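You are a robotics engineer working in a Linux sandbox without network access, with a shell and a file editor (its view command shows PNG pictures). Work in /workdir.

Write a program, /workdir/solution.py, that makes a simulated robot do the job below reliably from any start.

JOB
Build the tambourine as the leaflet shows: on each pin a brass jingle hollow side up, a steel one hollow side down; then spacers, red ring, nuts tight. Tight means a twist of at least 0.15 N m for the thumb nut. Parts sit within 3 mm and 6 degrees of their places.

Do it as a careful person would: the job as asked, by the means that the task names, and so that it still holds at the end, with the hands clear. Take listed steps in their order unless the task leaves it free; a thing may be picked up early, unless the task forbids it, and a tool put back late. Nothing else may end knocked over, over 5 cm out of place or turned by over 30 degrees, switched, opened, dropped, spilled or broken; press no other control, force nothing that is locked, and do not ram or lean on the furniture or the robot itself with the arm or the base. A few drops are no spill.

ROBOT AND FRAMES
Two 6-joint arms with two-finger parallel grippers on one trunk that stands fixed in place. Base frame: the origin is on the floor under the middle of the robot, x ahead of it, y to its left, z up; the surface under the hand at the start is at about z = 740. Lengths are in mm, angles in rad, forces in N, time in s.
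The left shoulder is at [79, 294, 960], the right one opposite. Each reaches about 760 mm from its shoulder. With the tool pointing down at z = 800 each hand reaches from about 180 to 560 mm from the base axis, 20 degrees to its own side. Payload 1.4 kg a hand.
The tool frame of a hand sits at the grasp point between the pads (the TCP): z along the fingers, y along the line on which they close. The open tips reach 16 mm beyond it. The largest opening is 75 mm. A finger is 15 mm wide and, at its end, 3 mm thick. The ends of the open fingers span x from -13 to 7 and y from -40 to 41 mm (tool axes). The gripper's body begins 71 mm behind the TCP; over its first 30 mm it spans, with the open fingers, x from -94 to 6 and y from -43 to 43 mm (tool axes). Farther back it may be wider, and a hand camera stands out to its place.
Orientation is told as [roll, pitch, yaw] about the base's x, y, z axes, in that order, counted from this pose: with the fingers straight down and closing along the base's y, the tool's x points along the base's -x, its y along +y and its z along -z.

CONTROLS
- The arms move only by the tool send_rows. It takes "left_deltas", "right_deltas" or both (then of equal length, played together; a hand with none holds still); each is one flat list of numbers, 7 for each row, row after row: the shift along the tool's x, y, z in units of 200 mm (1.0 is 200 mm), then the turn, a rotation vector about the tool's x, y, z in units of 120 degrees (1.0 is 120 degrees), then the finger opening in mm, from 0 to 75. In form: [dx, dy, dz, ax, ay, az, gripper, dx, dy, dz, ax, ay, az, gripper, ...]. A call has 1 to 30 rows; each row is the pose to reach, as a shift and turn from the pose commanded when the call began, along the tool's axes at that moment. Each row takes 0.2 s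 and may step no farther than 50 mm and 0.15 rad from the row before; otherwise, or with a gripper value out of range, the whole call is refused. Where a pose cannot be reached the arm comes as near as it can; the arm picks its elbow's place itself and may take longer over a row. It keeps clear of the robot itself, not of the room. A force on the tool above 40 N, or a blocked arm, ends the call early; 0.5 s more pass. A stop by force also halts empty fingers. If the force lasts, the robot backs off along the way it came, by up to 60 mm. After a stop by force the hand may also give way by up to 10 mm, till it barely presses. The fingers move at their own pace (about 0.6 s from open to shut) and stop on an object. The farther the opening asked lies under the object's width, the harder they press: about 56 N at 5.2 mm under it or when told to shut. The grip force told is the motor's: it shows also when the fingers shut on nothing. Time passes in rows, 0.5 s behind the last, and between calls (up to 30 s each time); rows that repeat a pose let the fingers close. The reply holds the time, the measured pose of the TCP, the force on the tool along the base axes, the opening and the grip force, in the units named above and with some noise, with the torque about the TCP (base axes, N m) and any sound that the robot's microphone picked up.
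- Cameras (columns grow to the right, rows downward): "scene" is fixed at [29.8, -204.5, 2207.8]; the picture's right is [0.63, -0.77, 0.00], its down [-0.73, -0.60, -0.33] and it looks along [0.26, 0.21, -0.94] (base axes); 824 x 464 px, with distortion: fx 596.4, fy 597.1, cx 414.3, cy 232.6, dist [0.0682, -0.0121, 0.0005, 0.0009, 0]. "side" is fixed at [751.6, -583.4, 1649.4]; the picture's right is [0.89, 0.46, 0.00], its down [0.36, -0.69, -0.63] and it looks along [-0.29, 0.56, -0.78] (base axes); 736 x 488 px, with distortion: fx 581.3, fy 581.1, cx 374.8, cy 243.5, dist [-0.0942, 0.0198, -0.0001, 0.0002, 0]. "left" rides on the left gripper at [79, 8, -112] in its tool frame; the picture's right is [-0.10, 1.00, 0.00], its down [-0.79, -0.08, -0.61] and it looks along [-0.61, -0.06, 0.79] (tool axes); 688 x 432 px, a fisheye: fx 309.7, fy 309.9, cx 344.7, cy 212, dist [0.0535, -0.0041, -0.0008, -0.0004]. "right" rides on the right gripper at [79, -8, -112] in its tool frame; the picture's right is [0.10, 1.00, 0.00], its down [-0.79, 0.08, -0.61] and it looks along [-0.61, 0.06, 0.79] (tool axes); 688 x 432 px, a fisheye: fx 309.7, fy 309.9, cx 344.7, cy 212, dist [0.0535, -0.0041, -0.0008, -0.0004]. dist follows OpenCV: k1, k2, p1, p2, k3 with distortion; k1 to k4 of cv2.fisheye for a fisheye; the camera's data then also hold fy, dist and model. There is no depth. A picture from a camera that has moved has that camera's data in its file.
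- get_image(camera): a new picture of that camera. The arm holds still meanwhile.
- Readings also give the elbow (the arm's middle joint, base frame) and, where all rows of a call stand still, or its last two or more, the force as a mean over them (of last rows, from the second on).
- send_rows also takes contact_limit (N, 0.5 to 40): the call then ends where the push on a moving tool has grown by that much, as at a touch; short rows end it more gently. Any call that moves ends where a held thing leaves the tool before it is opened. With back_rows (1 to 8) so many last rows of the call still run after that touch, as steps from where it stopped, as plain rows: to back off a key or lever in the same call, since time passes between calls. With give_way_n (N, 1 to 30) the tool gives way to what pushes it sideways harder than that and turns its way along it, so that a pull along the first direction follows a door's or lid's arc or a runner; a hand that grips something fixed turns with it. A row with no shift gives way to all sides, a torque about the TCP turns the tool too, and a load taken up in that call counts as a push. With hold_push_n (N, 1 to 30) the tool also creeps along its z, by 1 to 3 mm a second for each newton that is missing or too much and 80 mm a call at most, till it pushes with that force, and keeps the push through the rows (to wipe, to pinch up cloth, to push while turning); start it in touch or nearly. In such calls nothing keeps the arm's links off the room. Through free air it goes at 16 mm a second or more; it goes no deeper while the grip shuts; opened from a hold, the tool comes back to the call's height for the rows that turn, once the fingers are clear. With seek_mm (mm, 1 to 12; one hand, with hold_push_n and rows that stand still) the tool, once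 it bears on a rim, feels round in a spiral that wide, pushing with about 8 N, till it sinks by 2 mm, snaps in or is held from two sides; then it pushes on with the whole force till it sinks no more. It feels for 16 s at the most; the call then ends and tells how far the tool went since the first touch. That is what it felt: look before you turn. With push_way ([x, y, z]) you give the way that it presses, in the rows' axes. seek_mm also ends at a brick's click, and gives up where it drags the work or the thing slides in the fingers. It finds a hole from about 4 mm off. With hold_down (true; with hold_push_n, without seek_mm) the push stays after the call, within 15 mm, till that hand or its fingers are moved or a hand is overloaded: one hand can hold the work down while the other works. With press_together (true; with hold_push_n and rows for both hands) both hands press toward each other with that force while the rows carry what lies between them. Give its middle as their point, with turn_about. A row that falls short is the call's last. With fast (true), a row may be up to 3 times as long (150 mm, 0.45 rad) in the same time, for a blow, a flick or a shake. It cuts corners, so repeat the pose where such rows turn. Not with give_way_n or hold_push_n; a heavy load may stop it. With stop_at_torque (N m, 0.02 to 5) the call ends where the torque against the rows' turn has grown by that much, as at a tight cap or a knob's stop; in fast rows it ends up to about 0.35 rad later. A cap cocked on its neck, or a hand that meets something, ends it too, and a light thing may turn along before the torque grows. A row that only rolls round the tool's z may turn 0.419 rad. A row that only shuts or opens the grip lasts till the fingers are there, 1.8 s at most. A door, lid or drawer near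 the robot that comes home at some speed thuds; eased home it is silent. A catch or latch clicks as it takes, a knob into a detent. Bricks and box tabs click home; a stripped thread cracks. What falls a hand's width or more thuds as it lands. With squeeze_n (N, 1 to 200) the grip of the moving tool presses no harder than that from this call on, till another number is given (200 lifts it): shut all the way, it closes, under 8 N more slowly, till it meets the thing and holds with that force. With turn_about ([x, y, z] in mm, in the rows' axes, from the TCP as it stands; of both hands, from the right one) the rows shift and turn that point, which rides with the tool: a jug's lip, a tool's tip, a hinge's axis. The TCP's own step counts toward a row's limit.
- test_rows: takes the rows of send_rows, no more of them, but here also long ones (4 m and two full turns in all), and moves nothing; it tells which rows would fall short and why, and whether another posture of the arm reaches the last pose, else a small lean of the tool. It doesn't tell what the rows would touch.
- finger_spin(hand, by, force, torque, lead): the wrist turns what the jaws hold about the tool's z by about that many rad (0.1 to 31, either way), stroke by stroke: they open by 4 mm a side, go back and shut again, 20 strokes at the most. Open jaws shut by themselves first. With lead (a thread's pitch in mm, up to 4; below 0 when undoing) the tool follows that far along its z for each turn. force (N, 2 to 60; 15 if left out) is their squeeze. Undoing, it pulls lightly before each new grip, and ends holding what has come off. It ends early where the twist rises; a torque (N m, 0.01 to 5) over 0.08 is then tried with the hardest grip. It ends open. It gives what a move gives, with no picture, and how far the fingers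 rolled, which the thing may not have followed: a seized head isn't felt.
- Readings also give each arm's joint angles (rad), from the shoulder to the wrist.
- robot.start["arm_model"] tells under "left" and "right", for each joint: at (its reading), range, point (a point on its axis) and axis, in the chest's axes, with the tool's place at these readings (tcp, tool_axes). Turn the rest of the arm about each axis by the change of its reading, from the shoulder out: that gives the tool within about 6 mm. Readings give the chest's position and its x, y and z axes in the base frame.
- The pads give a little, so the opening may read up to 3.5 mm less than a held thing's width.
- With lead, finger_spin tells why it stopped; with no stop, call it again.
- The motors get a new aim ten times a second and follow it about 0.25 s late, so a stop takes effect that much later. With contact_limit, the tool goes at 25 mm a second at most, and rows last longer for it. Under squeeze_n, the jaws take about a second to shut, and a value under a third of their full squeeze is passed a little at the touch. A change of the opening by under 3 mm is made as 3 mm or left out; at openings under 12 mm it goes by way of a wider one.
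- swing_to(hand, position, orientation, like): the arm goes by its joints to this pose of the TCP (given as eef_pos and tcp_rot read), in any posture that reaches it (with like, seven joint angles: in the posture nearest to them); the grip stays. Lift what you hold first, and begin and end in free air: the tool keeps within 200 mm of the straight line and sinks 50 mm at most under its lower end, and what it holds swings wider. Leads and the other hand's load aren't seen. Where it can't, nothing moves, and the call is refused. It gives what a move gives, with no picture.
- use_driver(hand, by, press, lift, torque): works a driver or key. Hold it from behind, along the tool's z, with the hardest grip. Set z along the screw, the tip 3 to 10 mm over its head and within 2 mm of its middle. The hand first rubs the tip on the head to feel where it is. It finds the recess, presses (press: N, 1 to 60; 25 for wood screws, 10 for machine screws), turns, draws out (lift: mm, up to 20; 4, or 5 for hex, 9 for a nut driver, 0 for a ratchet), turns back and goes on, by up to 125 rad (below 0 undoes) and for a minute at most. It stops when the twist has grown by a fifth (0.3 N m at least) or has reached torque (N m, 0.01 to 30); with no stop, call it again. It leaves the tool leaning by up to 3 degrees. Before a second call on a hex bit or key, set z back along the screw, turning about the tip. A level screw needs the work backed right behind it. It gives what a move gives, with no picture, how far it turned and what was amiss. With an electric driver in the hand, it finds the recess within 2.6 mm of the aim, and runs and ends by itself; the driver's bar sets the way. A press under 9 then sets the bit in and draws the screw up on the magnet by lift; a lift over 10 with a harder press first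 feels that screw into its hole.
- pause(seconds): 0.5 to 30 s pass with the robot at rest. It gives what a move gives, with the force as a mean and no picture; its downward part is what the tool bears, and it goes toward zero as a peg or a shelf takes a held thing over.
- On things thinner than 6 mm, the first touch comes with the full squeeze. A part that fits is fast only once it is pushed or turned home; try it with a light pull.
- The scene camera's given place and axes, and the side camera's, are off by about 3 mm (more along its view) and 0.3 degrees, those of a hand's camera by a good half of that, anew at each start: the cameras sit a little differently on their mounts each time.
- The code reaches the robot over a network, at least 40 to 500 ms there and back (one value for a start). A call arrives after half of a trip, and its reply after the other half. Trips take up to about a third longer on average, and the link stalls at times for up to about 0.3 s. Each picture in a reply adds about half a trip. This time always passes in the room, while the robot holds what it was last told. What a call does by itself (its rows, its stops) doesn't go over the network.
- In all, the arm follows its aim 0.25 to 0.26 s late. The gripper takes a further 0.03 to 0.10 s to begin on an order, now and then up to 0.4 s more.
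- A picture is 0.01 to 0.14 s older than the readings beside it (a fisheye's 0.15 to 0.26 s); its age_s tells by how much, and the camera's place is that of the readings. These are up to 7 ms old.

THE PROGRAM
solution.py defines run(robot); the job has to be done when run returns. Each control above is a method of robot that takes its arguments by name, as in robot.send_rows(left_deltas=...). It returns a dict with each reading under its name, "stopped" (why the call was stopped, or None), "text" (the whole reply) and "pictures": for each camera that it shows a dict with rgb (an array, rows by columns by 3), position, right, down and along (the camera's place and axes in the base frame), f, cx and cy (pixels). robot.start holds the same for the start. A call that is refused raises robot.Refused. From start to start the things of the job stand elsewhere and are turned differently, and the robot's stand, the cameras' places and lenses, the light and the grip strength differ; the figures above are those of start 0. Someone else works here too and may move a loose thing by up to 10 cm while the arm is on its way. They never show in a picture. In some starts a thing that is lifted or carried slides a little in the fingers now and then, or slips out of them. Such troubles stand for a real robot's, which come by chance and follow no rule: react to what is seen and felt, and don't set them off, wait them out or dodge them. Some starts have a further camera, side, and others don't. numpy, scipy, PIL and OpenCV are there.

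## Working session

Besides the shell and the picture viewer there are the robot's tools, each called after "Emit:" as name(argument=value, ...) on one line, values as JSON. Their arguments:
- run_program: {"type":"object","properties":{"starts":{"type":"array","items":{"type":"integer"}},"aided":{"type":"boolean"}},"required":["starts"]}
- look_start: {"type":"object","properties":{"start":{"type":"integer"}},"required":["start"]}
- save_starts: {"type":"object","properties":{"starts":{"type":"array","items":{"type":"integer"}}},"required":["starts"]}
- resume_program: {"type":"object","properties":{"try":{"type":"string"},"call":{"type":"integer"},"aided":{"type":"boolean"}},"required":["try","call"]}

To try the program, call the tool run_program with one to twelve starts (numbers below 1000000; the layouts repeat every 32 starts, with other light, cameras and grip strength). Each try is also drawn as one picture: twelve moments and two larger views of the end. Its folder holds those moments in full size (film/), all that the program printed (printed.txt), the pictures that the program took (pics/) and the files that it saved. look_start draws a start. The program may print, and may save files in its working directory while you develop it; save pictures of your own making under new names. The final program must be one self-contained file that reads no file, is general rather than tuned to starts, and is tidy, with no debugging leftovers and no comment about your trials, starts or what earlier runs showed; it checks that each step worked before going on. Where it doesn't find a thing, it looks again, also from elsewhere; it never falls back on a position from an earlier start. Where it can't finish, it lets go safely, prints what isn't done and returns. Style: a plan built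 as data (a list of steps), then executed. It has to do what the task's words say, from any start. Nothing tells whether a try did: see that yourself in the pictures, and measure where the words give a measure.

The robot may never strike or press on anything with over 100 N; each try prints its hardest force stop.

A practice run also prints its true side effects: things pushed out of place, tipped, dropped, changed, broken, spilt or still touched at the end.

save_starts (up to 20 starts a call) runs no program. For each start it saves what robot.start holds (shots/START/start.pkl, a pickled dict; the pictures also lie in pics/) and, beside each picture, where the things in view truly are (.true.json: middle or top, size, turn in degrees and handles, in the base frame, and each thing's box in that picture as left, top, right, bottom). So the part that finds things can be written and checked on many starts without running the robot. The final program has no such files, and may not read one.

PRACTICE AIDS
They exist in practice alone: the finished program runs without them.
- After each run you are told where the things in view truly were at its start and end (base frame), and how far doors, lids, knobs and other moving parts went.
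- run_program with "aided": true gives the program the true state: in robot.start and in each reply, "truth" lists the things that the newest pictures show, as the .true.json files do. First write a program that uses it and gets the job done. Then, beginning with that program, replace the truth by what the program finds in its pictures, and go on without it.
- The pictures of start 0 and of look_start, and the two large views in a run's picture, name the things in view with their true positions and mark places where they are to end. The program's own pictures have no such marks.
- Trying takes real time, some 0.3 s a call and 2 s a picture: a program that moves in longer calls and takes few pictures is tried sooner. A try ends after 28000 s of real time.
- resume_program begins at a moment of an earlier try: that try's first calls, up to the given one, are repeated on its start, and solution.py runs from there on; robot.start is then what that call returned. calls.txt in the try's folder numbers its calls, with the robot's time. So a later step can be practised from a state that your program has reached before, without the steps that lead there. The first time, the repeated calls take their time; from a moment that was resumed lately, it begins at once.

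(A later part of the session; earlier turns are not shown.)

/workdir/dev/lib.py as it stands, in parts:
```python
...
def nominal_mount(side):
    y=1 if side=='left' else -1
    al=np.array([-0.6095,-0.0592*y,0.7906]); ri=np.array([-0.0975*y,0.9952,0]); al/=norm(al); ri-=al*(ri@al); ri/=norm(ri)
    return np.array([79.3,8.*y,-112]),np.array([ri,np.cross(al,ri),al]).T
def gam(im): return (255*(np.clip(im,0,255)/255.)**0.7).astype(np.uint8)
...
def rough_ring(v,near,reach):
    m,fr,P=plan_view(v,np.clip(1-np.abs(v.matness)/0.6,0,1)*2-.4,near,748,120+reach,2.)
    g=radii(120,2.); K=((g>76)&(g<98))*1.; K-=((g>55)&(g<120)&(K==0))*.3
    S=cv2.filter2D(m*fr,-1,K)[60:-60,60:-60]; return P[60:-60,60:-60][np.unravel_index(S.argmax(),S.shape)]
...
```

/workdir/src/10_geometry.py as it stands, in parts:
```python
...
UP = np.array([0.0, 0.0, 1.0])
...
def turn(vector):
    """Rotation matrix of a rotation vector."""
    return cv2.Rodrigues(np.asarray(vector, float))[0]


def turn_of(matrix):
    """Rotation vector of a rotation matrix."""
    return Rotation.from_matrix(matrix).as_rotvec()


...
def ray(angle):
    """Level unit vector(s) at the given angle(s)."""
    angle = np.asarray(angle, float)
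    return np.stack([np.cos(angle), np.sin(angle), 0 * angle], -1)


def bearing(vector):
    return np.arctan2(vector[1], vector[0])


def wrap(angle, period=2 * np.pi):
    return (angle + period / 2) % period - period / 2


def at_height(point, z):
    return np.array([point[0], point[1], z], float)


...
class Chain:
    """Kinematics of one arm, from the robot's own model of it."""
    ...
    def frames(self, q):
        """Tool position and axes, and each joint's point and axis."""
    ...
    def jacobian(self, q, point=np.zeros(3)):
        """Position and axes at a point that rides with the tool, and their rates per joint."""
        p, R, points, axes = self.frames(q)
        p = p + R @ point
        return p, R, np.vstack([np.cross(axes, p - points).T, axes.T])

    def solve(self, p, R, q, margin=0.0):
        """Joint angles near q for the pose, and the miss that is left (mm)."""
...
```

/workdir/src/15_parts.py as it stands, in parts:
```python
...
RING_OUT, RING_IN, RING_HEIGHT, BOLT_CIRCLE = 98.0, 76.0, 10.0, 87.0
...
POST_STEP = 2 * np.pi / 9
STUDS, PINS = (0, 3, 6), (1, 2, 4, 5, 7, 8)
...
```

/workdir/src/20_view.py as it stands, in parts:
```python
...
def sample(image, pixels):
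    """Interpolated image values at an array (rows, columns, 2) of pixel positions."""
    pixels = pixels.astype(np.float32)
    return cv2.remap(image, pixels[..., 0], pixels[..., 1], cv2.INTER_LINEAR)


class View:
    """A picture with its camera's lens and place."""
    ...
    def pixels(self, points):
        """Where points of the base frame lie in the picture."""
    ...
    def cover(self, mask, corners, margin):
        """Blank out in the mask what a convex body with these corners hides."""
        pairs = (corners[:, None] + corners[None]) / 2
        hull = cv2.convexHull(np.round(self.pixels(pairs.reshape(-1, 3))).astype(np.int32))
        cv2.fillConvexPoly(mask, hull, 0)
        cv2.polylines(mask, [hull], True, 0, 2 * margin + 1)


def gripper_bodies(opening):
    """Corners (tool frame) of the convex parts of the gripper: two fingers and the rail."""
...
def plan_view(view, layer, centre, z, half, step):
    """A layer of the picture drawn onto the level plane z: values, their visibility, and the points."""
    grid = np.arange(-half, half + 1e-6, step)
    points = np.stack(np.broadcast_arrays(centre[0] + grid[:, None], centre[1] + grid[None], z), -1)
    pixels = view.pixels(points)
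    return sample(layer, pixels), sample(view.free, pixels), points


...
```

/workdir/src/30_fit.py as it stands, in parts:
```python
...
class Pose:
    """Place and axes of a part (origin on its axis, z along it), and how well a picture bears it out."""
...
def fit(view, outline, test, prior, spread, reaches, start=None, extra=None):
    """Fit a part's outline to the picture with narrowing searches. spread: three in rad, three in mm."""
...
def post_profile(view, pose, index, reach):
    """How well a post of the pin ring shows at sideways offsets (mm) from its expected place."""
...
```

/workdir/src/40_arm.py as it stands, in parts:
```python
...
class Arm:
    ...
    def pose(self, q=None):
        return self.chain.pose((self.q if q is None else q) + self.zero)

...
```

```bash
cd /workdir; for r in 003_start0 005_start0 005_start8 005_start23; do echo $r; ls runs/$r/pics | grep png | tr '\n' ' '; echo; ls runs/$r; done; cat shots/0/pics/000_right.true.json | head -c 1500; cat dev/mont.py dev/crop.py
```

```text
003_start0
000_left.png 000_right.png 000_scene.png 000_side.png 002_left.png 004_left.png 006_left.png 009_left.png 011_left.png 013_left.png 017_left.png 019_left.png 023_left.png 025_left.png 029_right.png 031_right.png 034_right.png 037_right.png 040_scene.png 
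calls.txt
film
film.png
log.pkl
pics
printed.txt
solution.py
005_start0
000_left.png 000_right.png 000_scene.png 000_side.png 006_left.png 008_left.png 010_left.png 013_left.png 015_left.png 017_left.png 020_left.png 022_left.png 024_left.png 026_left.png 029_left.png 031_left.png 033_left.png 035_left.png 038_left.png 040_left.png 046_right.png 048_right.png 051_right.png 053_right.png 055_right.png 058_right.png 060_right.png 062_right.png 064_right.png 067_right.png 069_right.png 071_right.png 074_right.png 076_right.png 078_right.png 081_right.png 083_right.png 085_right.png 088_right.png 090_right.png 092_right.png 095_right.png 097_right.png 099_right.png 103_scene.png 
calls.txt
film
film.png
log.pkl
pics
printed.txt
solution.py
truth.pkl
005_start8
000_left.png 000_right.png 000_scene.png 000_side.png 006_left.png 008_left.png 011_left.png 013_left.png 016_left.png 018_left.png 020_left.png 023_left.png 025_left.png 027_left.png 030_left.png 032_left.png 034_left.png 037_left.png 039_left.png 041_left.png 048_right.png 050_right.png 052_right.png 055_right.png 057_right.png 059_right.png 062_right.png 064_right.png 066_right.png 069_right.png 071_right.png 073_right.png 076_right.png 078_right.png 080_right.png 083_right.png 085_right.png 087_right.png 090_right.png 092_right.png 094_right.png 097_right.png 099_right.png 101_right.png 105_scene.png 
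calls.txt
film
film.png
log.pkl
pics
printed.txt
solution.py
truth.pkl
005_start23
000_left.png 000_right.png 000_scene.png 000_side.png 006_left.png 008_left.png 011_left.png 013_left.png 015_left.png 018_left.png 020_left.png 023_left.png 025_left.png 027_left.png 030_left.png 032_left.png 035_left.png 037_left.png 039_left.png 042_left.png 048_right.png 050_right.png 053_right.png 055_right.png 057_right.png 060_right.png 062_right.png 065_right.png 067_right.png 069_right.png 072_right.png 074_right.png 077_right.png 079_right.png 081_right.png 084_right.png 086_right.png 089_right.png 091_right.png 093_right.png 096_right.png 099_right.png 101_right.png 103_right.png 107_scene.png 
calls.txt
film
film.png
log.pkl
pics
printed.txt
solution.py
truth.pkl
{"time_s": 0.0, "things": [{"name": "pin ring", "centre": [399.0, 110.0, 763.0], "size": [198.0, 195.0, 47.0], "yaw": -120.0, "tilt": 0, "foot_top_z": [740.0, 787.0], "box": [611, 133, 698, 241]}, {"name": "top ring", "centre": [689.0, 389.0, 745.0], "size": [196.0, 198.0, 10.0], "yaw": -73.0, "tilt": 0, "foot_top_z": [740.0, 750.0], "box": [624, 257, 684, 310]}, {"name": "brass jingle", "centre": [337.0, -103.0, 761.0], "size": [46.0, 44.0, 6.0], "yaw": -88.0, "tilt": 0, "foot_top_z": [758.0, 763.0], "box": [583, 139, 612, 172]}, {"name": "steel jingle", "centre": [493.0, -99.0, 761.0], "size": [46.0, 44.0, 6.0], "yaw": -88.0, "tilt": 0, "foot_top_z": [758.0, 763.0], "box": [546, 225, 571, 246]}, {"name": "brass jingle", "centre": [339.0, -181.0, 761.0], "size": [46.0, 44.0, 6.0], "yaw": -88.0, "tilt": 0, "foot_top_z": [758.0, 763.0], "box": [539, 134, 572, 168]}, {"name": "steel jingle", "centre": [495.0, -177.0, 761.0], "size": [46.0, 44.0, 6.0], "yaw": -88.0, "tilt": 0, "foot_top_z": [758.0, 763.0], "box": [506, 224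, 533, 248]}, {"name": "brass jingle", "centre": [341.0, -259.0, 761.0], "size": [46.0, 44.0, 6.0], "yaw": -88.0, "tilt": 0, "foot_top_z": [758.0, 763.0], "box": [487, 129, 524, 165]}, {"name": "steel jingle", "centre": [497.0, -255.0, 761.0], "size": [46.0, 44.0, 6.0], "yaw": -88.0, "tilt": 0, "foot_top_z": [758.0, 763.0], "box": [469, 225, 491, 244]}, {"name": "brass jingle", "centre": [415.0, -101.0, 761.0], "size": [46.0, 44.0, 6.0], "yaw": -88.0, "tilt": 0import sys, cv2, numpy as np
def mont(files, cols, out, scale=1.0):
    ims=[cv2.imread(f) for f in files]
    ims=[i for i in ims if i is not None]
    h=max(i.shape[0] for i in ims); w=max(i.shape[1] for i in ims)
    rows=(len(ims)+cols-1)//cols
    M=np.zeros((rows*h,cols*w,3),np.uint8)
    for k,i in enumerate(ims):
        M[(k//cols)*h:(k//cols)*h+i.shape[0],(k%cols)*w:(k%cols)*w+i.shape[1]]=i
    if scale!=1: M=cv2.resize(M,None,fx=scale,fy=scale,interpolation=cv2.INTER_AREA if scale<1 else cv2.INTER_CUBIC)
    cv2.imwrite(out,M)
if __name__=='__main__':
    mont(sys.argv[4:],int(sys.argv[2]),sys.argv[1],float(sys.argv[3]))
import sys, cv2, numpy as np
# usage: crop.py out scale cols size file:cx:cy ...
out,sc,cols,sz=sys.argv[1],float(sys.argv[2]),int(sys.argv[3]),int(sys.argv[4])
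T=[]
for a in sys.argv[5:]:
    f,x,y=a.split(':'); i=cv2.imread(f); c=cv2.getRectSubPix(i,(sz,sz),(float(x),float(y)))
    c=cv2.resize(c,None,fx=sc,fy=sc,interpolation=cv2.INTER_CUBIC)
    c=(255*(c/255.)**0.7).astype(np.uint8); T.append(c)
while len(T)%cols: T.append(T[0]*0)
cv2.imwrite(out,np.vstack([np.hstack(T[i:i+cols]) for i in range(0,len(T),cols)]))
```

```bash
cd /workdir; python dev/mont.py dev/m1.png 4 0.6 runs/005_start0/pics/0{06,08,10,13,15,17,20,22,24,26,29,31,33,35,38,40}_left.png
```

```text
(no output)
```

View /workdir/dev/m1.png

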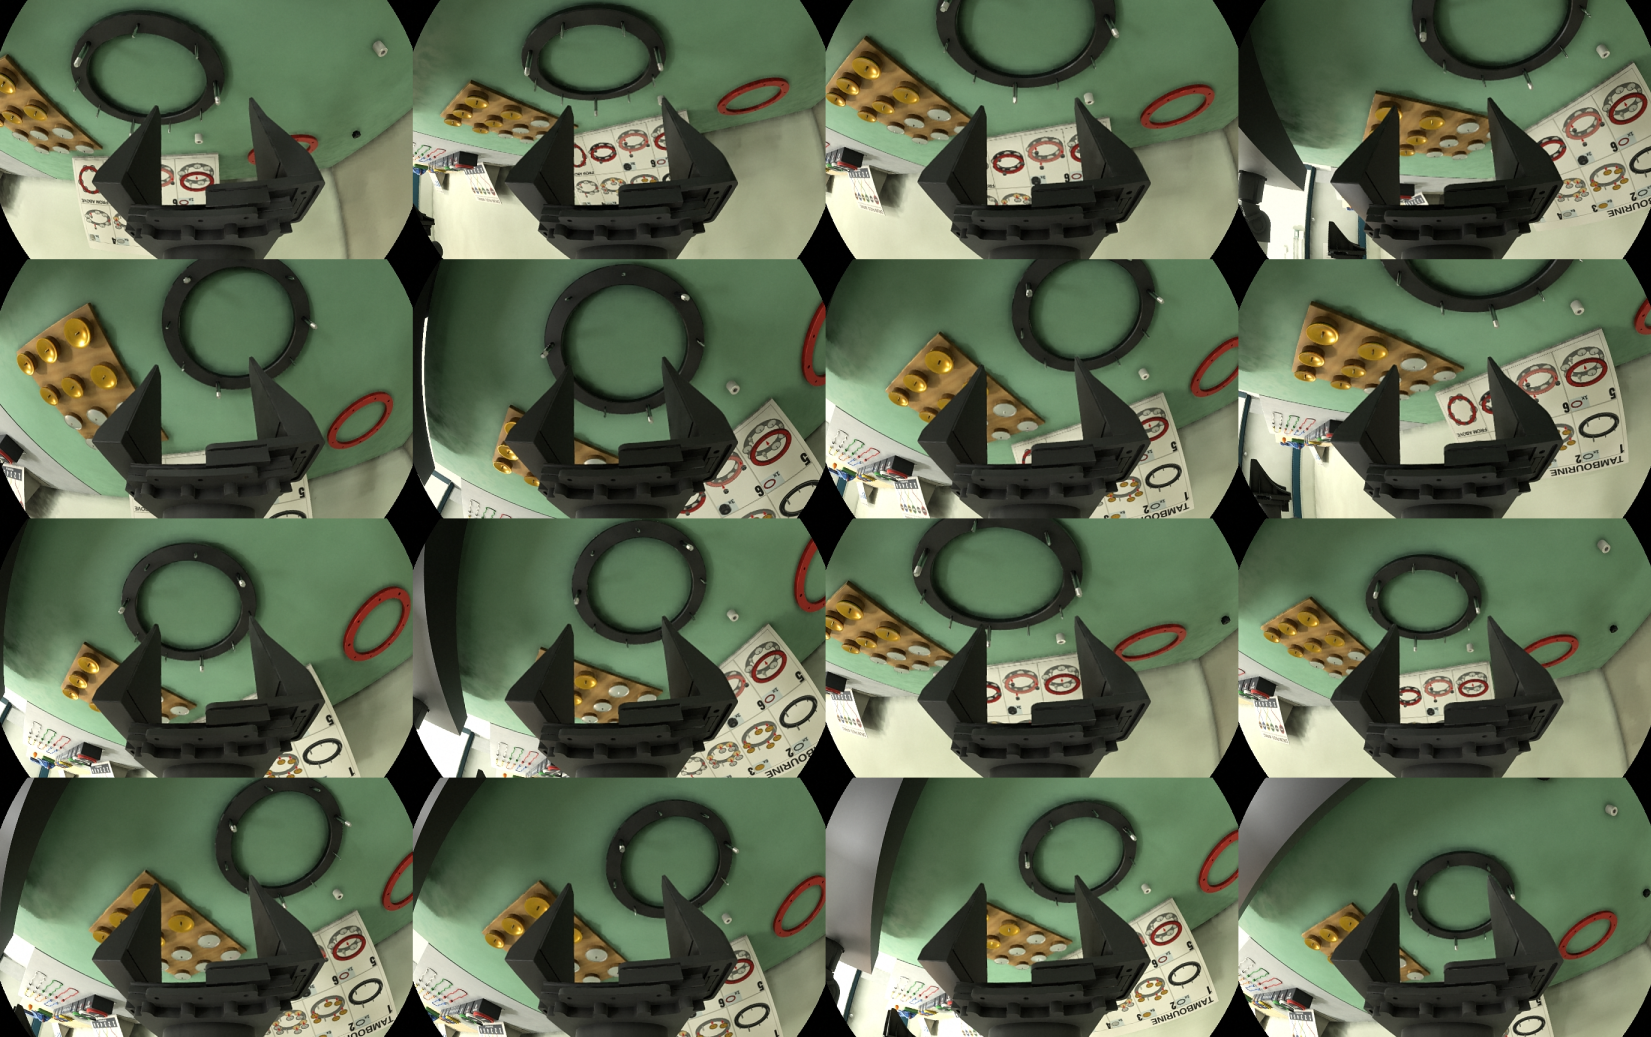

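```bash
cd /workdir; cat > dev/s1.py <<'E'
exec(open('/workdir/dev/lib.py').read())
T=[]
for s in map(int,sys.argv[1:]):
    st=pickle.load(open(f'/workdir/shots/{s}/start.pkl','rb')); v=View(st['pictures']['scene'])
    m,fr,P=plan_view(v,v.image,(500,100),748,650,2.)
    im=gam(m*fr[...,None])[100:-120][::-1,::-1,::-1].copy(); cv2.putText(im,str(s),(5,20),0,.7,(0,255,255),2); T.append(im)
cv2.imwrite('/workdir/dev/m1.png',np.vstack([np.hstack(T[i:i+3]) for i in range(0,len(T),3)]))
E
python dev/s1.py 0 1 2 3 6 8 12 23 26
```

```text
(no output)
```

View /workdir/dev/m1.png

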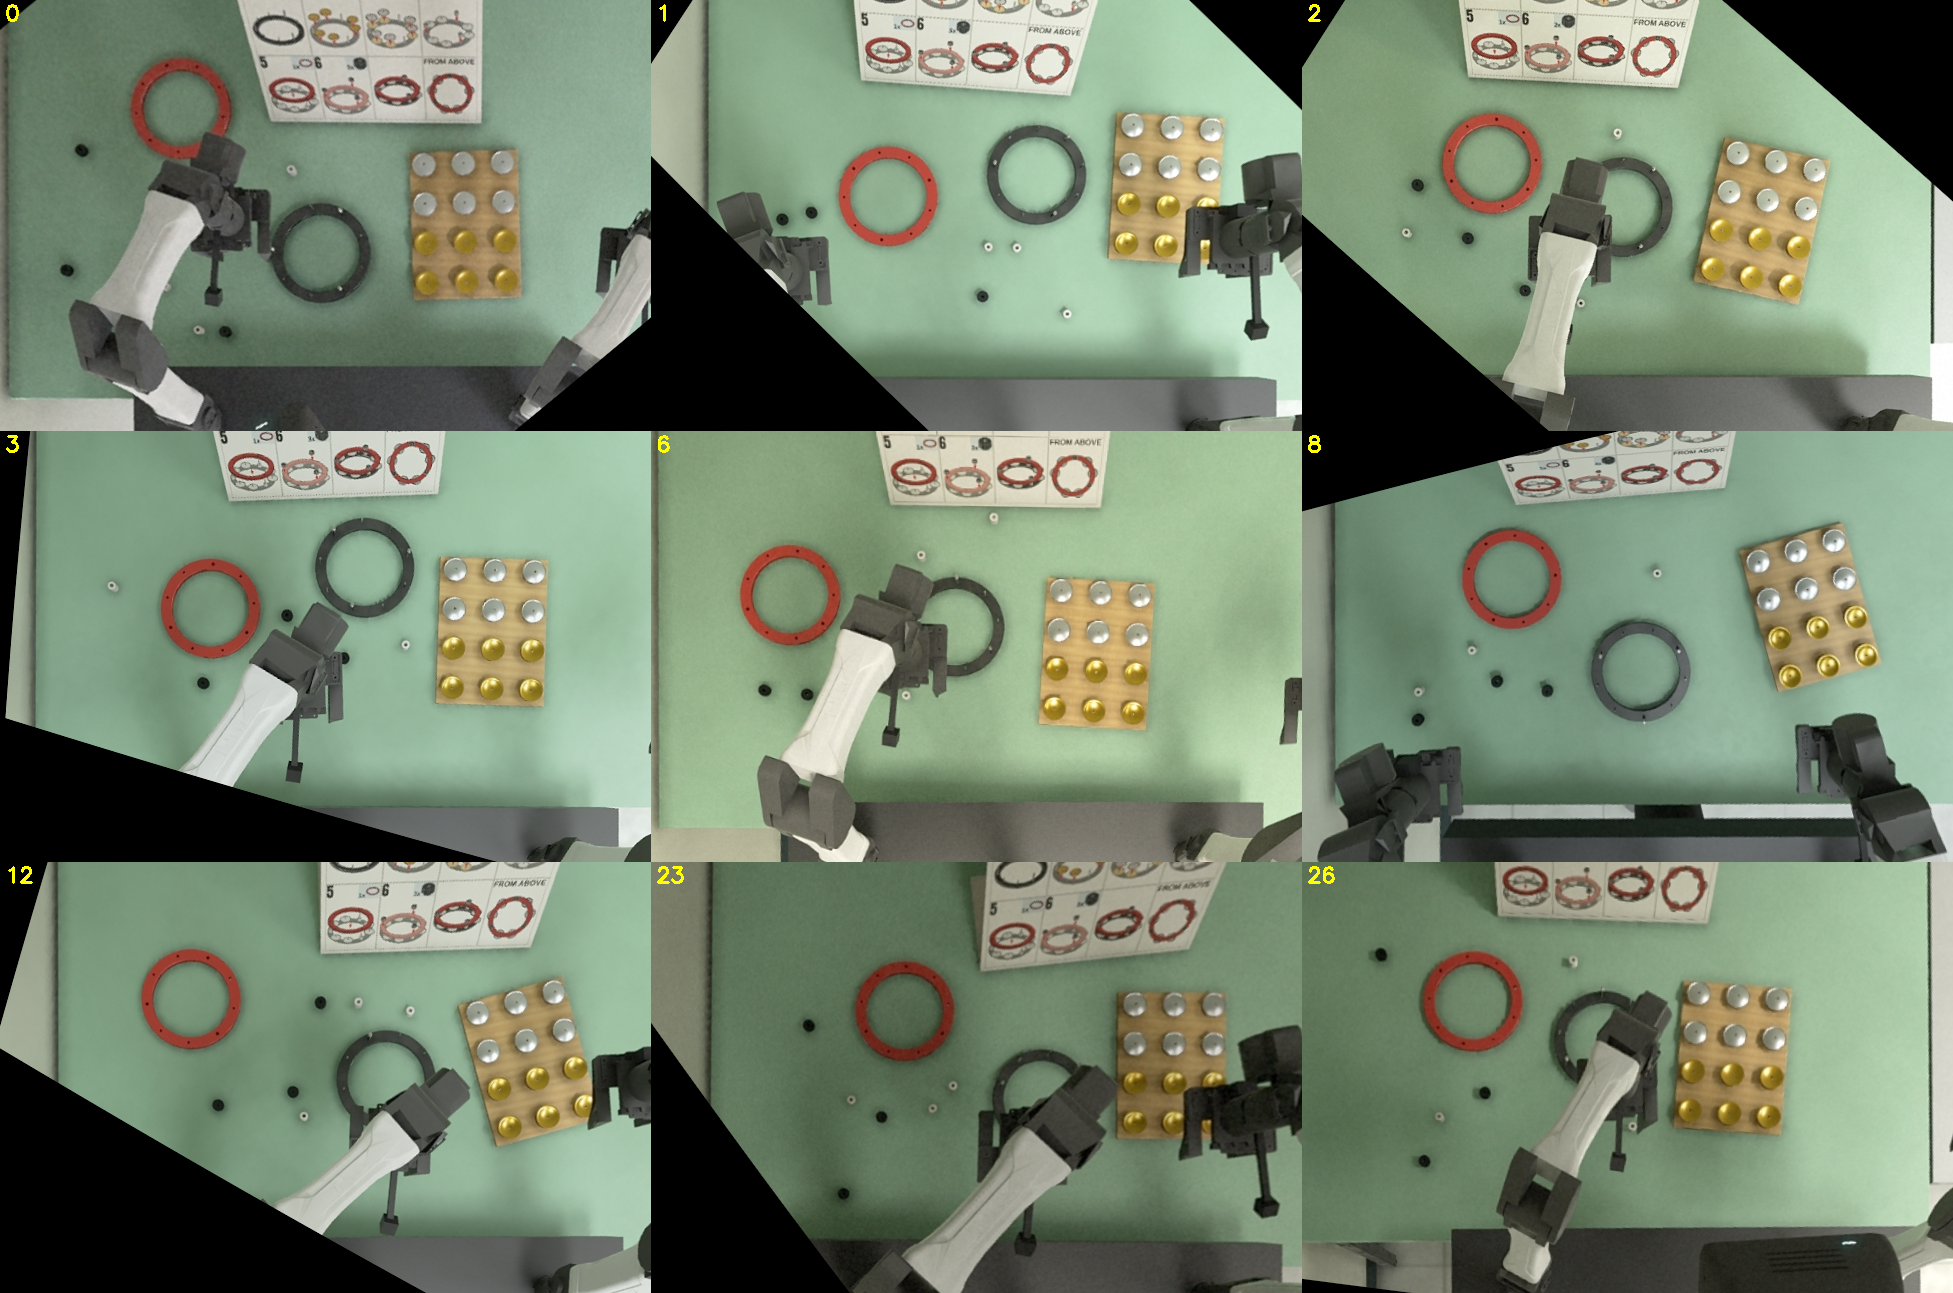

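```bash
cd /workdir; cat > dev/s2.py <<'E'
exec(open('/workdir/dev/lib.py').read())
from collections import defaultdict
for cam in ('scene','side'):
  D=defaultdict(list)
  for s in range(32):
    st=pickle.load(open(f'/workdir/shots/{s}/start.pkl','rb'))
    if cam not in st['pictures']: continue
    v=View(st['pictures'][cam]); T=json.load(open(f'/workdir/shots/{s}/pics/000_{cam}.true.json'))['things']
    L=np.log(v.image+6); mat=np.median(L[(v.matness>.7)&(v.matness<1.4)],0)
    D['mat'].append([mat[1]-mat[0],mat[1]-mat[2],np.exp(mat[1])])
    def col(P):
        c=np.median(sample(L,v.pixels(P[None]))[0],0); return [c[1]-c[0],c[1]-c[2],c[1]-mat[1]]
    for t in T:
        c=np.array(t['centre']); a=np.arange(24)*np.pi/12
        if 'jingle' in t['name']:
            D[t['name']].append(col(c+10*ray(a))); D['wood'].append(col(at_height(c,750)+36*ray(a)))
        elif 'ring' in t['name']: D[t['name']].append(col(at_height(c,750)+87*ray(a)))
  print(cam)
  for k,x in D.items(): print(k,len(x),np.percentile(x,[2,15,50,85,98],axis=0).T.round(2).tolist())
E
python dev/s2.py; python dev/crop.py dev/c1.png 5 4 70 runs/005_start0/pics/006_left.png:632:80 runs/005_start0/pics/017_left.png:533:212 runs/005_start0/pics/029_left.png:588:195 runs/005_start0/pics/017_left.png:660:130
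```

```text
scene
mat 32 [[0.2, 0.25, 0.27, 0.32, 0.34], [0.21, 0.23, 0.28, 0.33, 0.37], [89.24, 107.95, 136.0, 144.35, 161.76]]
pin ring 32 [[-0.02, 0.0, 0.06, 0.1, 0.15], [0.03, 0.08, 0.13, 0.2, 0.25], [-1.29, -1.24, -1.15, -1.03, -0.91]]
top ring 32 [[-1.32, -1.29, -1.2, -1.12, -0.72], [0.11, 0.2, 0.28, 0.34, 0.39], [-1.38, -1.32, -1.24, -1.11, -0.94]]
brass jingle 192 [[-0.32, -0.29, -0.24, -0.17, -0.09], [0.27, 1.11, 1.46, 1.65, 1.75], [-1.1, -0.45, -0.22, 0.07, 0.32]]
wood 384 [[-0.28, -0.24, -0.17, -0.06, 0.11], [0.28, 0.41, 0.49, 0.57, 0.64], [-0.45, -0.16, -0.04, 0.09, 0.26]]
steel jingle 192 [[-0.03, -0.01, 0.03, 0.07, 0.1], [0.02, 0.08, 0.13, 0.18, 0.22], [-0.13, -0.05, 0.06, 0.26, 0.53]]
side
mat 32 [[0.2, 0.24, 0.27, 0.29, 0.33], [0.2, 0.22, 0.26, 0.3, 0.34], [102.26, 123.95, 155.0, 172.75, 193.52]]
pin ring 32 [[-0.03, 0.03, 0.05, 0.1, 0.13], [0.05, 0.09, 0.14, 0.18, 0.25], [-1.45, -1.39, -1.32, -1.17, -0.88]]
top ring 32 [[-1.28, -1.23, -1.11, -0.61, -0.11], [0.13, 0.18, 0.26, 0.32, 0.39], [-1.45, -1.36, -1.25, -1.08, -0.9]]
brass jingle 192 [[-0.31, -0.29, -0.26, -0.22, -0.14], [0.72, 1.38, 1.53, 1.66, 1.72], [-0.85, -0.7, -0.56, -0.28, 0.48]]
wood 384 [[-0.29, -0.24, -0.19, -0.11, 0.04], [0.32, 0.45, 0.52, 0.59, 0.63], [-0.39, -0.26, -0.12, -0.01, 0.27]]
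steel jingle 192 [[-0.02, 0.01, 0.03, 0.06, 0.1], [0.06, 0.11, 0.15, 0.19, 0.22], [-0.39, -0.29, -0.18, 0.06, 0.71]]
```

```bash
cd /workdir; cat dev/t7.py dev/t9.py dev/t10.py dev/t11.py; sed -n 1,14p dev/t12.py; python - <<'E'
import pickle,numpy as np
np.set_printoptions(precision=2,suppress=True,linewidth=200)
st=pickle.load(open('/workdir/shots/0/start.pkl','rb'))
for s in ('left','right'):
    m=st['arm_model'][s]; print(np.array(m['range']).T, np.array(m['axis']),np.array(m['point']),m['at'],m['tcp'])
E
```

```text
import sys,time; sys.path.insert(0,'dev')
from lib import *
def pics(s):
    L=pickle.load(open(f'runs/005_start{s}/log.pkl','rb'))
    for d in L:
        if d.get('pictures'):
            for side,p in d['pictures'].items():
                if side in('left','right'): yield side,p
def ortho(view,img,centre,z,half,step):
    g=np.arange(-half,half+1e-6,step); P=np.stack(np.broadcast_arrays(centre[0]+g[:,None],centre[1]+g[None],z),-1); px=view.pixels(P)
    return sample(img,px),sample(view.free,px),P
if __name__=='__main__':
  for s in (0,8,23):
    tr,am=pickle.load(open(f'runs/005_start{s}/truth.pkl','rb')); T=[t for t in tr if t['name']=='pin ring'][0]
    for side,p in pics(s):
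        t0=time.time(); v=View(p); mp,mR=nominal_mount(side); R=v.R@mR.T; pp=v.p-R@mp
        for b in gripper_bodies(75): v.cover(v.free,b@R.T+pp,5)
        m,fr,P=ortho(v,np.clip(1-np.abs(v.matness)/0.6,0,1)*2-1,T['centre'],748,190,2.)
        g=np.hypot(*np.meshgrid(*[np.arange(-120,121,2.)]*2)); K=((g>76)&(g<98))*1.; K-=((g>55)&(g<120)&(K==0))*.3
        S=cv2.filter2D((m+.6)*fr,-1,K); S[:60]=S[-60:]=S[:,:60]=S[:,-60:]=-1e9; c=P[np.unravel_index(S.argmax(),S.shape)]
        pr=Pose(at_height(c,740),turn(UP*np.radians(T['yaw']+90)))
        f=fit(v,ring_outline,black_on_mat,pr,[.06,.06,.06,20,20,20],(22,14,8,4,3))
        f=fit(v,ring_outline,black_on_mat,pr,[.06,.06,.06,20,20,20],(2,2,2),start=f,extra=lambda v,p:post_marks(v,p,reach=5))
        f=fit(v,ring_outline,black_on_mat,pr,[.06,.06,.06,20,20,20],(2,),start=f,extra=post_marks)
        print(s,side,round(f.share,2),f.count,f.t-at_height(T['centre'],740),turn_of(f.R@pr.R.T)*57.3,[int(post_profile(v,f,i,1.5)[1].max()) if post_profile(v,f,i,1.5) else None for i in range(9)],round(time.time()-t0,2))
import sys; sys.path.insert(0,'dev')
from lib import *
out=[]
for f in ('038','043','048','068','073','080','098','102','109','127','132','139','155','159','166','184','188','195'):
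    v=View(loadpic(f'runs/010_start0/pics/{f}_right.png')); mp,mR=nominal_mount('right'); R=v.R@mR.T; p=v.p-R@mp
    pr=Pose(p+R@[0,0,10]); ft=fit(v,jingle_outline,brass_part,pr,[.08,.08,.01,4,4,4],(8,5,3,2,2))
    g=np.arange(-5,5.01,.1); P=ft.place(np.stack(np.broadcast_arrays(g[:,None],g[None],0),-1)); I=sample(v.image,v.pixels(P)); r=np.hypot(g[:,None],g[None])
    D=norm(I-np.median(I[(r>4)&(r<5)],axis=0),axis=2); W=np.clip(D-D.max()*.4,0,None); c=(P*W[...,None]).sum((0,1))/W.sum(); e=(v.p-ft.t)@ft.R; d=(c-ft.t)@ft.R
    h=e[:2]/norm(e[:2]); print(f,round(ft.share,2),R.T@(ft.t-p),turn_of(ft.R)*57.3,'view',round(np.degrees(np.arctan2(norm(e[:2]),e[2]))),'hole z',round(-(d[:2]@h)*e[2]/norm(e[:2]),2),'side',round(d[0]*h[1]-d[1]*h[0],2),'sd',np.sqrt(np.diag(np.linalg.inv(ft.weight+np.diag([1,1,1e4,0,0,0]))))[3:])
    if f in('038','048','080','109','139','195'): out.append(cv2.getRectSubPix(overlay(v,jingle_outline,brass_part,ft,4),(480,400),(345*4,185*4)))
cv2.imwrite('dev/m1.png',np.vstack([np.hstack(out[:3]),np.hstack(out[3:])]))
import sys; sys.path.insert(0,'dev')
import lib; from lib import *
for h in (0.3,0.8,1.3,1.8):
  lib.RIM_HEIGHT=h; print('h',h)
  for f in ('048','073','102','132','139','159','195'):
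    v=View(loadpic(f'runs/010_start0/pics/{f}_right.png')); mp,mR=nominal_mount('right'); R=v.R@mR.T; p=v.p-R@mp
    pr=Pose(p+R@[0,0,12]); ft=fit(v,jingle_outline,(lambda a,b,c,d:(yellowness(a)>.3)&(c<.6)&(yellowness(a)>yellowness(b)+.05)) if f>'150' else brass_part,pr,[.08,.08,.01,4,4,4],(8,5,3,2,2))
    pts,al,ou,w=jingle_outline((v.p-ft.t)@ft.R); px,n,found,seen=find_edges(v,ft.place(pts),al@ft.R.T,ou@ft.R.T,2,brass_part); m=((px-v.pixels(ft.place(pts)))*n).sum(1)[found]
    print('  ',f,round(ft.share,2),R.T@(ft.t-p),turn_of(ft.R)*57.3,round(np.abs(m).clip(0,.7).mean(),3))
mx=[]
for s in range(32):
    T=[]
    for f in glob.glob(f'shots/{s}/pics/*.true.json'):
        j=json.load(open(f)); j=j if isinstance(j,list) else j.get('things',j)
        for t in j:
            if 'jingle' in t['name'] and not any(gap(t['centre'],c)<5 for c in T): T.append(t['centre'])
    d=sorted(min(gap(c,(60,-300)),9999) for c in T); mx.append([int(x) for x in d[-6:]][::-1])
print(sorted(mx))
import sys; sys.path.insert(0,'dev')
from lib import *
out=[]
for f in ('237','378','592'):
    v=handview(f'runs/011_start0/pics/{f}_right.png',44); p,R=v.tool
    pr=Pose([392,98,738],turn([-.025,.025,0])@turn(UP*np.radians(-120+90+2))); sp=[.06,.06,.06,20,20,20]
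    ft=fit(v,ring_outline,black_on_mat,pr,sp,(22,14,8,4,3))
    ft=fit(v,ring_outline,black_on_mat,pr,sp,(2,2),start=ft,extra=lambda v,p:post_marks(v,p,reach=5))
    ft=fit(v,ring_outline,black_on_mat,pr,sp,(2,),start=ft,extra=post_marks); print(ft.share,ft.count,ft.t)
    im=overlay(v,ring_outline,black_on_mat,ft,3)
    for k in range(9): dot(im,v,[ft.post(k,10),ft.post(k,47 if k%3==0 else 33)],3,(0,128,255))
    c=v.pixels(ft.t+20*UP)*3; out.append(cv2.getRectSubPix(im,(1500,520),tuple(c.tolist())))
cv2.imwrite('dev/m1.png',np.vstack(out))
import sys,time; sys.path.insert(0,'dev')
from t7 import *
acc={}; lat=[]; FITS=[]
for s in (0,8,23):
    tr,am=pickle.load(open(f'runs/005_start{s}/truth.pkl','rb')); T=[t for t in tr if t['name']=='pin ring'][0]
    for side,p in pics(s):
        v=View(p); mp,mR=nominal_mount(side); R=v.R@mR.T; pp=v.p-R@mp
        for b in gripper_bodies(75): v.cover(v.free,b@R.T+pp,5)
        pr=Pose(at_height(rough_ring(v,T['centre'],60),740),turn(UP*np.radians(T['yaw']+90))); sp=[.06,.06,.06,20,20,20]
        f=fit(v,ring_outline,black_on_mat,pr,sp,(22,14,8,4,3))
        if f.share<.8 or f.count<130: continue
        a=np.arange(-9,9.01,.125); S=0*a
        for k in range(9):
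            q=post_profile(v,f,k,9)
[[-2.58 -1.54  0.    0.03 -1.54  0.03 -2.06]
 [ 3.02  2.06  0.    3.05  1.54  3.11  2.06]] [[ 0.    0.   -1.  ]
 [ 0.29  0.96  0.  ]
 [ 0.    0.    0.  ]
 [ 0.29  0.96  0.  ]
 [ 0.29  0.96  0.  ]
 [ 0.96 -0.29 -0.  ]
 [ 0.    0.    1.  ]] [[ 60.  300.  -40.9]
 [ 79.1 294.1   0. ]
 [ 79.1 294.1   0. ]
 [144.4 273.9 255. ]
 [384.8 199.8 236.6]
 [422.3 188.2 162.4]
 [384.4 199.8 127.3]] [0.29932, 0.26197, 0.0, 1.62211, 1.26117, 1.56853, 0.2913] [339.9, 200.0, -3.5]
[[-2.58 -1.54  0.    0.03 -1.54  0.03 -2.06]
 [ 3.02  2.06  0.    3.05  1.54  3.11  2.06]] [[ 0.    0.    1.  ]
 [ 0.51  0.86  0.  ]
 [ 0.    0.    0.  ]
 [ 0.51  0.86  0.  ]
 [ 0.51  0.86  0.  ]
 [-0.86  0.51  0.  ]
 [-0.01 -0.01 -1.  ]] [[  60.  -300.   -40.9]
 [  77.2 -310.3    0. ]
 [  77.2 -310.3    0. ]
 [  97.2 -322.2  263. ]
 [ 313.6 -451.9  262.3]
 [ 347.3 -472.1  188.2]
 [ 313.1 -452.1  153. ]] [-0.53966, 0.08849, 0.0, 1.72526, 1.33029, 1.58266, -0.52866] [268.0, -452.8, 22.3]
```

```bash
cd /workdir; cat > dev/f1.py <<'E'
import sys,time; sys.path.insert(0,'dev')
from lib import *
def yaw_search(v,f):
    best=(-1e9,0); d=np.radians(np.arange(-5,5.01,.2))
    for base in np.radians(np.arange(0,120,10)):
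        g=Pose(f.t,f.R@turn(base*UP)); S=0*d
        for k in range(9):
            q=post_profile(v,g,k,8)
            if q: S+=np.interp(BOLT_CIRCLE*d*(g.R@ray(k*POST_STEP+np.pi/2)@q[3]),q[0],q[1])*(1.5 if k in STUDS else 1)
        if S.max()>best[0]: best=(S.max(),base+d[S.argmax()])
    return Pose(f.t,f.R@turn(best[1]*UP)),best[0]
OUT={}
for s in (0,8,23):
    tr,am=pickle.load(open(f'runs/005_start{s}/truth.pkl','rb')); T=[t for t in tr if t['name']=='pin ring'][0]
    L=pickle.load(open(f'runs/005_start{s}/log.pkl','rb')); last=None
    for d in L:
        if 'left_joint angles' in d: last=d
        for side,p in (d.get('pictures') or {}).items():
            if side not in('left','right'): continue
            v=View(p); mp,mR=nominal_mount(side); R=v.R@mR.T; pp=v.p-R@mp
            for b in gripper_bodies(75): v.cover(v.free,b@R.T+pp,5)
            pr=Pose(at_height(rough_ring(v,T['centre'],60),740)); sp=[.06,.06,.06,20,20,20]
            f=fit(v,ring_outline,black_on_mat,pr,sp,(22,14,8,4,3)); t0=time.time()
            f,sc=yaw_search(v,f); dt=time.time()-t0; y0=f.yaw
            f=fit(v,ring_outline,black_on_mat,f,sp,(2,2),extra=post_marks)
            e=wrap(f.yaw-np.radians(T['yaw']+90),2*np.pi/3); f.R=f.R@turn((np.radians(T['yaw']+90)+e-f.yaw)*UP)
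            print(s,side[0],round(f.share,2),f.count,round(sc),round(np.degrees(e),1),end=' | ')
            OUT.setdefault((s,side),[]).append((np.array(last[side+'_joint angles'])[Chain.USED],np.array(last[side+'_eef_pos']),v.p,v.R,f,R,pp))
    print(dt)
    OUT[s]=(T,am)
pickle.dump({k:([(a,b,c,d,(f.t,f.R,f.share,f.count,f.weight)) for a,b,c,d,f,_,_ in x] if isinstance(k,tuple) else x) for k,x in OUT.items()},open('dev/fits2.pkl','wb'))
E
python dev/f1.py
```

```text
0 l 0.8 166 70 -1.0 | 0 l 0.86 197 61 -2.2 | 0 l 0.89 139 38 -2.1 | 0 l 0.87 132 39 -1.7 | 0 l 0.89 182 28 0.4 | 0 l 0.89 197 49 -1.4 | 0 l 0.87 156 48 -0.1 | 0 l 0.93 100 29 -1.6 | 0 l 0.82 163 48 -0.7 | 0 l 0.88 200 46 -1.7 | 0 l 0.81 181 76 -0.3 | 0 l 0.89 185 44 0.6 | 0 l 0.88 175 30 -1.1 | 0 l 0.85 175 35 -0.1 | 0 l 0.91 185 55 -1.2 | 0 l 0.88 126 26 1.4 | 0 r 0.88 155 27 3.0 | 0 r 0.76 168 38 2.7 | 0 r 0.89 159 20 4.5 | 0 r 0.86 148 27 4.2 | 0 r 0.84 156 24 3.0 | 0 r 0.85 169 32 3.2 | 0 r 0.85 144 21 3.1 | 0 r 0.84 163 36 3.1 | 0 r 0.85 159 22 4.0 | 0 r 0.91 147 20 4.1 | 0 r 0.9 152 28 2.3 | 0 r 0.89 182 34 4.3 | 0 r 0.92 205 29 3.9 | 0 r 0.8 119 14 3.4 | 0 r 0.9 200 31 3.1 | 0 r 0.81 77 12 2.5 | 0 r 0.86 192 34 4.0 | 0 r 0.88 192 32 4.2 | 0 r 0.94 120 13 3.7 | 0 r 0.88 141 18 3.2 | 0 r 0.9 145 14 2.6 | 0 r 0.0 0 0 25.0 | 0 r 1.0 15 0 25.0 | 0 r 0.93 208 31 3.2 | 0.061199188232421875
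8 l 0.87 180 44 -1.9 | 8 l 0.83 179 30 -2.3 | 8 l 0.88 169 24 -2.3 | 8 l 0.87 138 25 -2.5 | 8 l 0.86 166 19 -2.3 | 8 l 0.94 203 28 -3.1 | 8 l 0.9 188 31 -1.4 | 8 l 0.93 111 19 -2.1 | 8 l 0.94 174 22 -1.9 | 8 l 0.91 201 28 -3.2 | 8 l 0.85 185 34 -1.1 | 8 l 0.86 171 21 -1.9 | 8 l 0.95 195 29 -2.6 | 8 l 0.89 181 25 -2.3 | 8 l 0.84 168 25 -2.6 | 8 l 0.81 113 19 -2.2 | 8 r 0.9 179 48 -1.2 | 8 r 0.87 186 35 -1.5 | 8 r 0.93 153 19 -0.3 | 8 r 0.9 192 37 -0.6 | 8 r 0.84 127 37 -1.1 | 8 r 0.86 166 37 -1.3 | 8 r 0.93 121 14 -2.0 | 8 r 0.92 175 37 -1.8 | 8 r 0.92 206 47 -0.9 | 8 r 0.86 166 49 -1.2 | 8 r 0.9 188 42 -1.6 | 8 r 0.92 167 34 -1.0 | 8 r 0.95 130 24 -1.3 | 8 r 0.83 128 22 -1.7 | 8 r 0.95 107 19 -0.2 | 8 r 0.0 0 0 51.0 | 8 r 0.89 102 22 -0.5 | 8 r 0.84 123 17 -1.2 | 8 r 0.91 50 6 -37.1 | 8 r 0.89 175 42 -1.7 | 8 r 0.0 0 0 51.0 | 8 r 0.85 134 24 0.9 | 8 r 0.93 158 27 -1.5 | 8 r 0.92 129 23 -1.9 | 0.05780911445617676
23 l 0.87 174 48 0.5 | 23 l 0.86 179 48 0.1 | 23 l 0.9 164 34 0.2 | 23 l 0.93 129 36 0.4 | 23 l 0.95 91 12 -37.4 | 23 l 0.91 167 23 0.7 | 23 l 0.89 191 47 0.7 | 23 l 0.91 156 27 0.3 | 23 l 0.92 192 33 0.6 | 23 l 0.93 170 25 1.3 | 23 l 0.9 169 36 1.1 | 23 l 0.92 109 21 0.5 | 23 l 0.85 159 45 0.6 | 23 l 0.93 186 34 0.7 | 23 l 0.88 175 37 0.8 | 23 l 0.91 173 38 0.2 | 23 r 0.95 178 24 -1.0 | 23 r 0.89 195 23 -2.2 | 23 r 0.93 152 27 -1.2 | 23 r 0.93 174 29 -2.4 | 23 r 0.91 193 35 -2.3 | 23 r 0.89 157 38 -1.9 | 23 r 0.91 189 20 -3.8 | 23 r 0.95 145 23 -2.6 | 23 r 0.96 155 19 -2.0 | 23 r 0.93 199 23 -2.7 | 23 r 0.85 156 27 -1.5 | 23 r 0.88 178 39 -2.1 | 23 r 0.94 148 27 -2.4 | 23 r 0.91 137 24 -2.0 | 23 r 0.71 42 9 -21.0 | 23 r 0.89 179 29 -2.4 | 23 r 0.91 156 32 -1.8 | 23 r 0.84 135 26 -2.2 | 23 r 0.87 96 15 -1.5 | 23 r 0.85 132 26 -2.2 | 23 r 0.0 0 0 42.0 | 23 r 0.9 87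 14 -3.1 | 23 r 0.8 169 32 -1.9 | 23 r 0.88 178 23 -2.4 | 0.05989265441894531
```

```bash
cd /workdir; cat > dev/f2.py <<'E'
import sys,time; sys.path.insert(0,'dev')
from lib import *
D=pickle.load(open('dev/fits2.pkl','rb'))
def grav(ch,q):
    p,R,pts,ax=ch.frames(q); P=[pts[2],pts[3],p-120*R[:,2]]; first=[2,3,6]; t=np.zeros(6)
    for Pk,n,m in zip(P,first,(1.,1.,1.)):
        t[:n]+=m*(np.cross(Pk-pts[:n],-UP)*ax[:n]).sum(1)/100
    return t
for s in (0,8,23):
  T,am=D[s]
  for side in('left','right'):
    ch=Chain(am[side],np.array([0,0,960.])); S=[]
    for q,pp,e,ax,(t,R,sh,n,w) in D[s,side]:
        if sh<.75 or n<100 or abs(wrap(bearing(R[:,0])-np.radians(T['yaw']+90)))>.15: continue
        p,_,J=ch.jacobian(q); J=J[:3]; q=q+J.T@np.linalg.solve(J@J.T+1e3*np.eye(3),pp-p); S.append((q,e,ax,Pose(t,R,weight=w),grav(ch,q)))
    M=[(ch.pose(q)[1].T@(e-ch.pose(q)[0]),ch.pose(q)[1].T@ax) for q,e,ax,_,_ in S]; m0=np.median([m[0] for m in M],0),Rotation.from_matrix([m[1] for m in M]).mean().as_matrix()
    slack=np.diag([0.001,0.001,0.003,0.5,0.5,0.3])**2; W=[np.linalg.cholesky(np.linalg.inv(np.linalg.inv(f.weight+1e-4*np.eye(6))+slack)).T for _,_,_,f,_ in S]
    for flex,geo in ((1e-9,1e-9),(.01,1e-9),(.01,1)):
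        sp=np.r_[[.03]*6,[1.2]*3,[.003]*3,1,1,.02,[flex]*6,[geo*1.5]*3,[geo*.005]*2]
        def mis(x,raw=False):
            v=x*sp; out=[] if raw else [x]; t0=at_height(T['centre'],740)+[v[12],v[13],0]; R0=turn(UP*(np.radians(T['yaw']+90)+v[14]))
            t0=t0+v[21:24]; R0=turn([v[24],v[25],0])@R0
            for (q,e,ax,f,g),w in zip(S,W):
                p,R=ch.pose(q+v[:6]+v[15:21]*g); into=ax@(R@turn(v[9:12])@m0[1]).T; t=e+into@(t0-p-R@(m0[0]+v[6:9]))
                r=np.r_[turn_of(into@R0@f.R.T),t-f.t]; out.append(r if raw else w@r)
            return np.concatenate(out)
        so=least_squares(mis,np.zeros(len(sp)),loss='soft_l1',f_scale=2); r=mis(so.x,True).reshape(-1,6)*[1e3,1e3,1e3,1,1,1]; v=so.x*sp
        print(s,side,len(S),'cost',round(so.cost),'rms',np.sqrt((r**2).mean(0)),'zero',v[:6]*1e3,'flex',v[16:20]*1e3,'mount',v[6:9],v[21:24],v[24:]*1e3)
E
python dev/f2.py
```

```text
0 left 16 cost 366 rms [ 7.54 10.93 14.09  3.27  1.79  0.9 ] zero [  4.41  17.78   8.73 -54.59  26.5    1.75] flex [-0.  0.  0.  0.] mount [ 3.08 -0.97 -9.55] [0. 0. 0.] [0. 0.]
0 left 16 cost 323 rms [ 6.64  8.02 14.19  3.06  1.76  0.95] zero [  5.64 -29.5   54.73 -32.23  25.8    4.08] flex [ 2.78 -9.35 29.36 10.34] mount [ 2.91 -0.93 -2.46] [0. 0. 0.] [0. 0.]
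0 left 16 cost 318 rms [ 6.64  7.59 14.44  3.06  1.76  0.86] zero [  0.74 -28.19  66.81 -33.7   18.42   6.15] flex [  2.58 -11.96  31.37  12.48] mount [ 3.02 -0.79 -1.76] [ 0.31 -0.06 -1.04] [-6.79  3.64]
0 right 21 cost 515 rms [9.35 9.2  9.79 2.14 2.32 1.48] zero [ -3.37  24.23  12.25 -57.94  14.24  59.92] flex [0. 0. 0. 0.] mount [  1.14   7.66 -10.83] [0. 0. 0.] [0. 0.]
0 right 21 cost 426 rms [7.38 5.81 9.7  1.87 2.14 1.44] zero [ -2.39 -25.99  46.54 -44.96  14.55  61.23] flex [ 2.64 -6.17 47.85 10.21] mount [ 1.66  7.11 -2.09] [0. 0. 0.] [0. 0.]
0 right 21 cost 352 rms [6.24 4.7  9.98 1.81 2.18 1.22] zero [ -2.53  -7.96  33.39 -60.29   8.45  65.58] flex [ 0.25 -0.82 40.96  8.08] mount [ 1.33  3.96 -1.14] [ 0.67  0.91 -0.51] [18.27  6.6 ]
8 left 16 cost 197 rms [4.7  8.29 6.4  1.48 1.34 0.58] zero [-16.13  10.15  19.73  -4.77 -13.68  33.18] flex [-0.  0.  0.  0.] mount [ 2.23 -1.59 -8.21] [0. 0. 0.] [0. 0.]
8 left 16 cost 159 rms [3.26 4.98 6.39 1.62 1.28 0.56] zero [-19.74   1.98  -5.06  12.79 -12.7   35.04] flex [ 0.32  2.35 21.45  6.72] mount [ 1.63 -2.01 -3.3 ] [0. 0. 0.] [0. 0.]
8 left 16 cost 154 rms [3.21 4.97 6.37 1.6  1.22 0.54] zero [-20.47  -0.96   5.7   11.87 -15.6   35.71] flex [ 0.57  1.15 22.83  6.86] mount [ 1.78 -1.83 -2.58] [-3.77  1.22 -1.78] [-1.11  3.77]
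8 right 21 cost 400 rms [10.37  7.76  9.26  1.84  4.95  2.37] zero [-18.35  10.25  49.25 -14.   -31.2  -13.25] flex [0. 0. 0. 0.] mount [ 2.1   3.73 -8.96] [0. 0. 0.] [0. 0.]
8 right 21 cost 383 rms [9.59 7.86 9.26 1.77 5.12 2.43] zero [-16.83 -21.02  43.12  -8.5  -30.24 -12.89] flex [ 1.45  2.46 14.66 16.87] mount [ 2.84  3.01 -3.97] [0. 0. 0.] [0. 0.]
8 right 21 cost 237 rms [4.52 4.06 9.2  1.61 4.17 1.42] zero [-26.88  14.25  17.83   4.47 -34.5  -19.51] flex [-0.79  1.77 24.9   1.75] mount [ 3.19  1.62 -2.43] [-4.83 -3.15 -0.11] [14.62 13.3 ]
23 left 15 cost 156 rms [4.1  3.91 5.11 0.99 2.09 0.93] zero [ -2.45  19.41 -13.64  14.9   23.78 -10.03] flex [-0. -0.  0.  0.] mount [-0.88 -1.15 -0.05] [0. 0. 0.] [0. 0.]
23 left 15 cost 130 rms [3.97 2.77 5.05 0.92 1.79 0.85] zero [ -1.02  12.81 -53.39  13.2   22.48 -11.85] flex [-0.27  9.78  9.23  7.23] mount [-1.76 -0.77  2.13] [0. 0. 0.] [0. 0.]
23 left 15 cost 113 rms [3.55 2.42 5.06 1.02 1.52 0.63] zero [ -5.75  11.77 -55.51  27.26  10.6  -11.52] flex [ 0.16  8.59 11.79  7.87] mount [-2.48 -0.13  0.66] [-1.36  0.95  1.19] [-2.05 14.92]
23 right 20 cost 242 rms [5.57 5.8  9.   1.44 1.29 1.02] zero [ -1.73   2.96  10.56  10.73   8.67 -43.79] flex [0. 0. 0. 0.] mount [-0.12  4.67  1.27] [0. 0. 0.] [0. 0.]
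23 right 20 cost 193 rms [4.82 6.62 9.   1.06 0.87 0.94] zero [  4.02 -28.43   2.92   7.07   8.12 -45.53] flex [ 1.48  5.92 -2.16 -0.42] mount [-0.15  3.44  3.26] [0. 0. 0.] [0. 0.]
23 right 20 cost 140 rms [4.08 4.84 8.85 1.1  0.97 0.74] zero [ -2.08 -20.63  -0.74  11.89   6.32 -45.59] flex [ 0.95  5.05 -0.07 -3.89] mount [-0.28  1.96  3.2 ] [-8.49 -2.85  1.04] [7.69 6.21]
```

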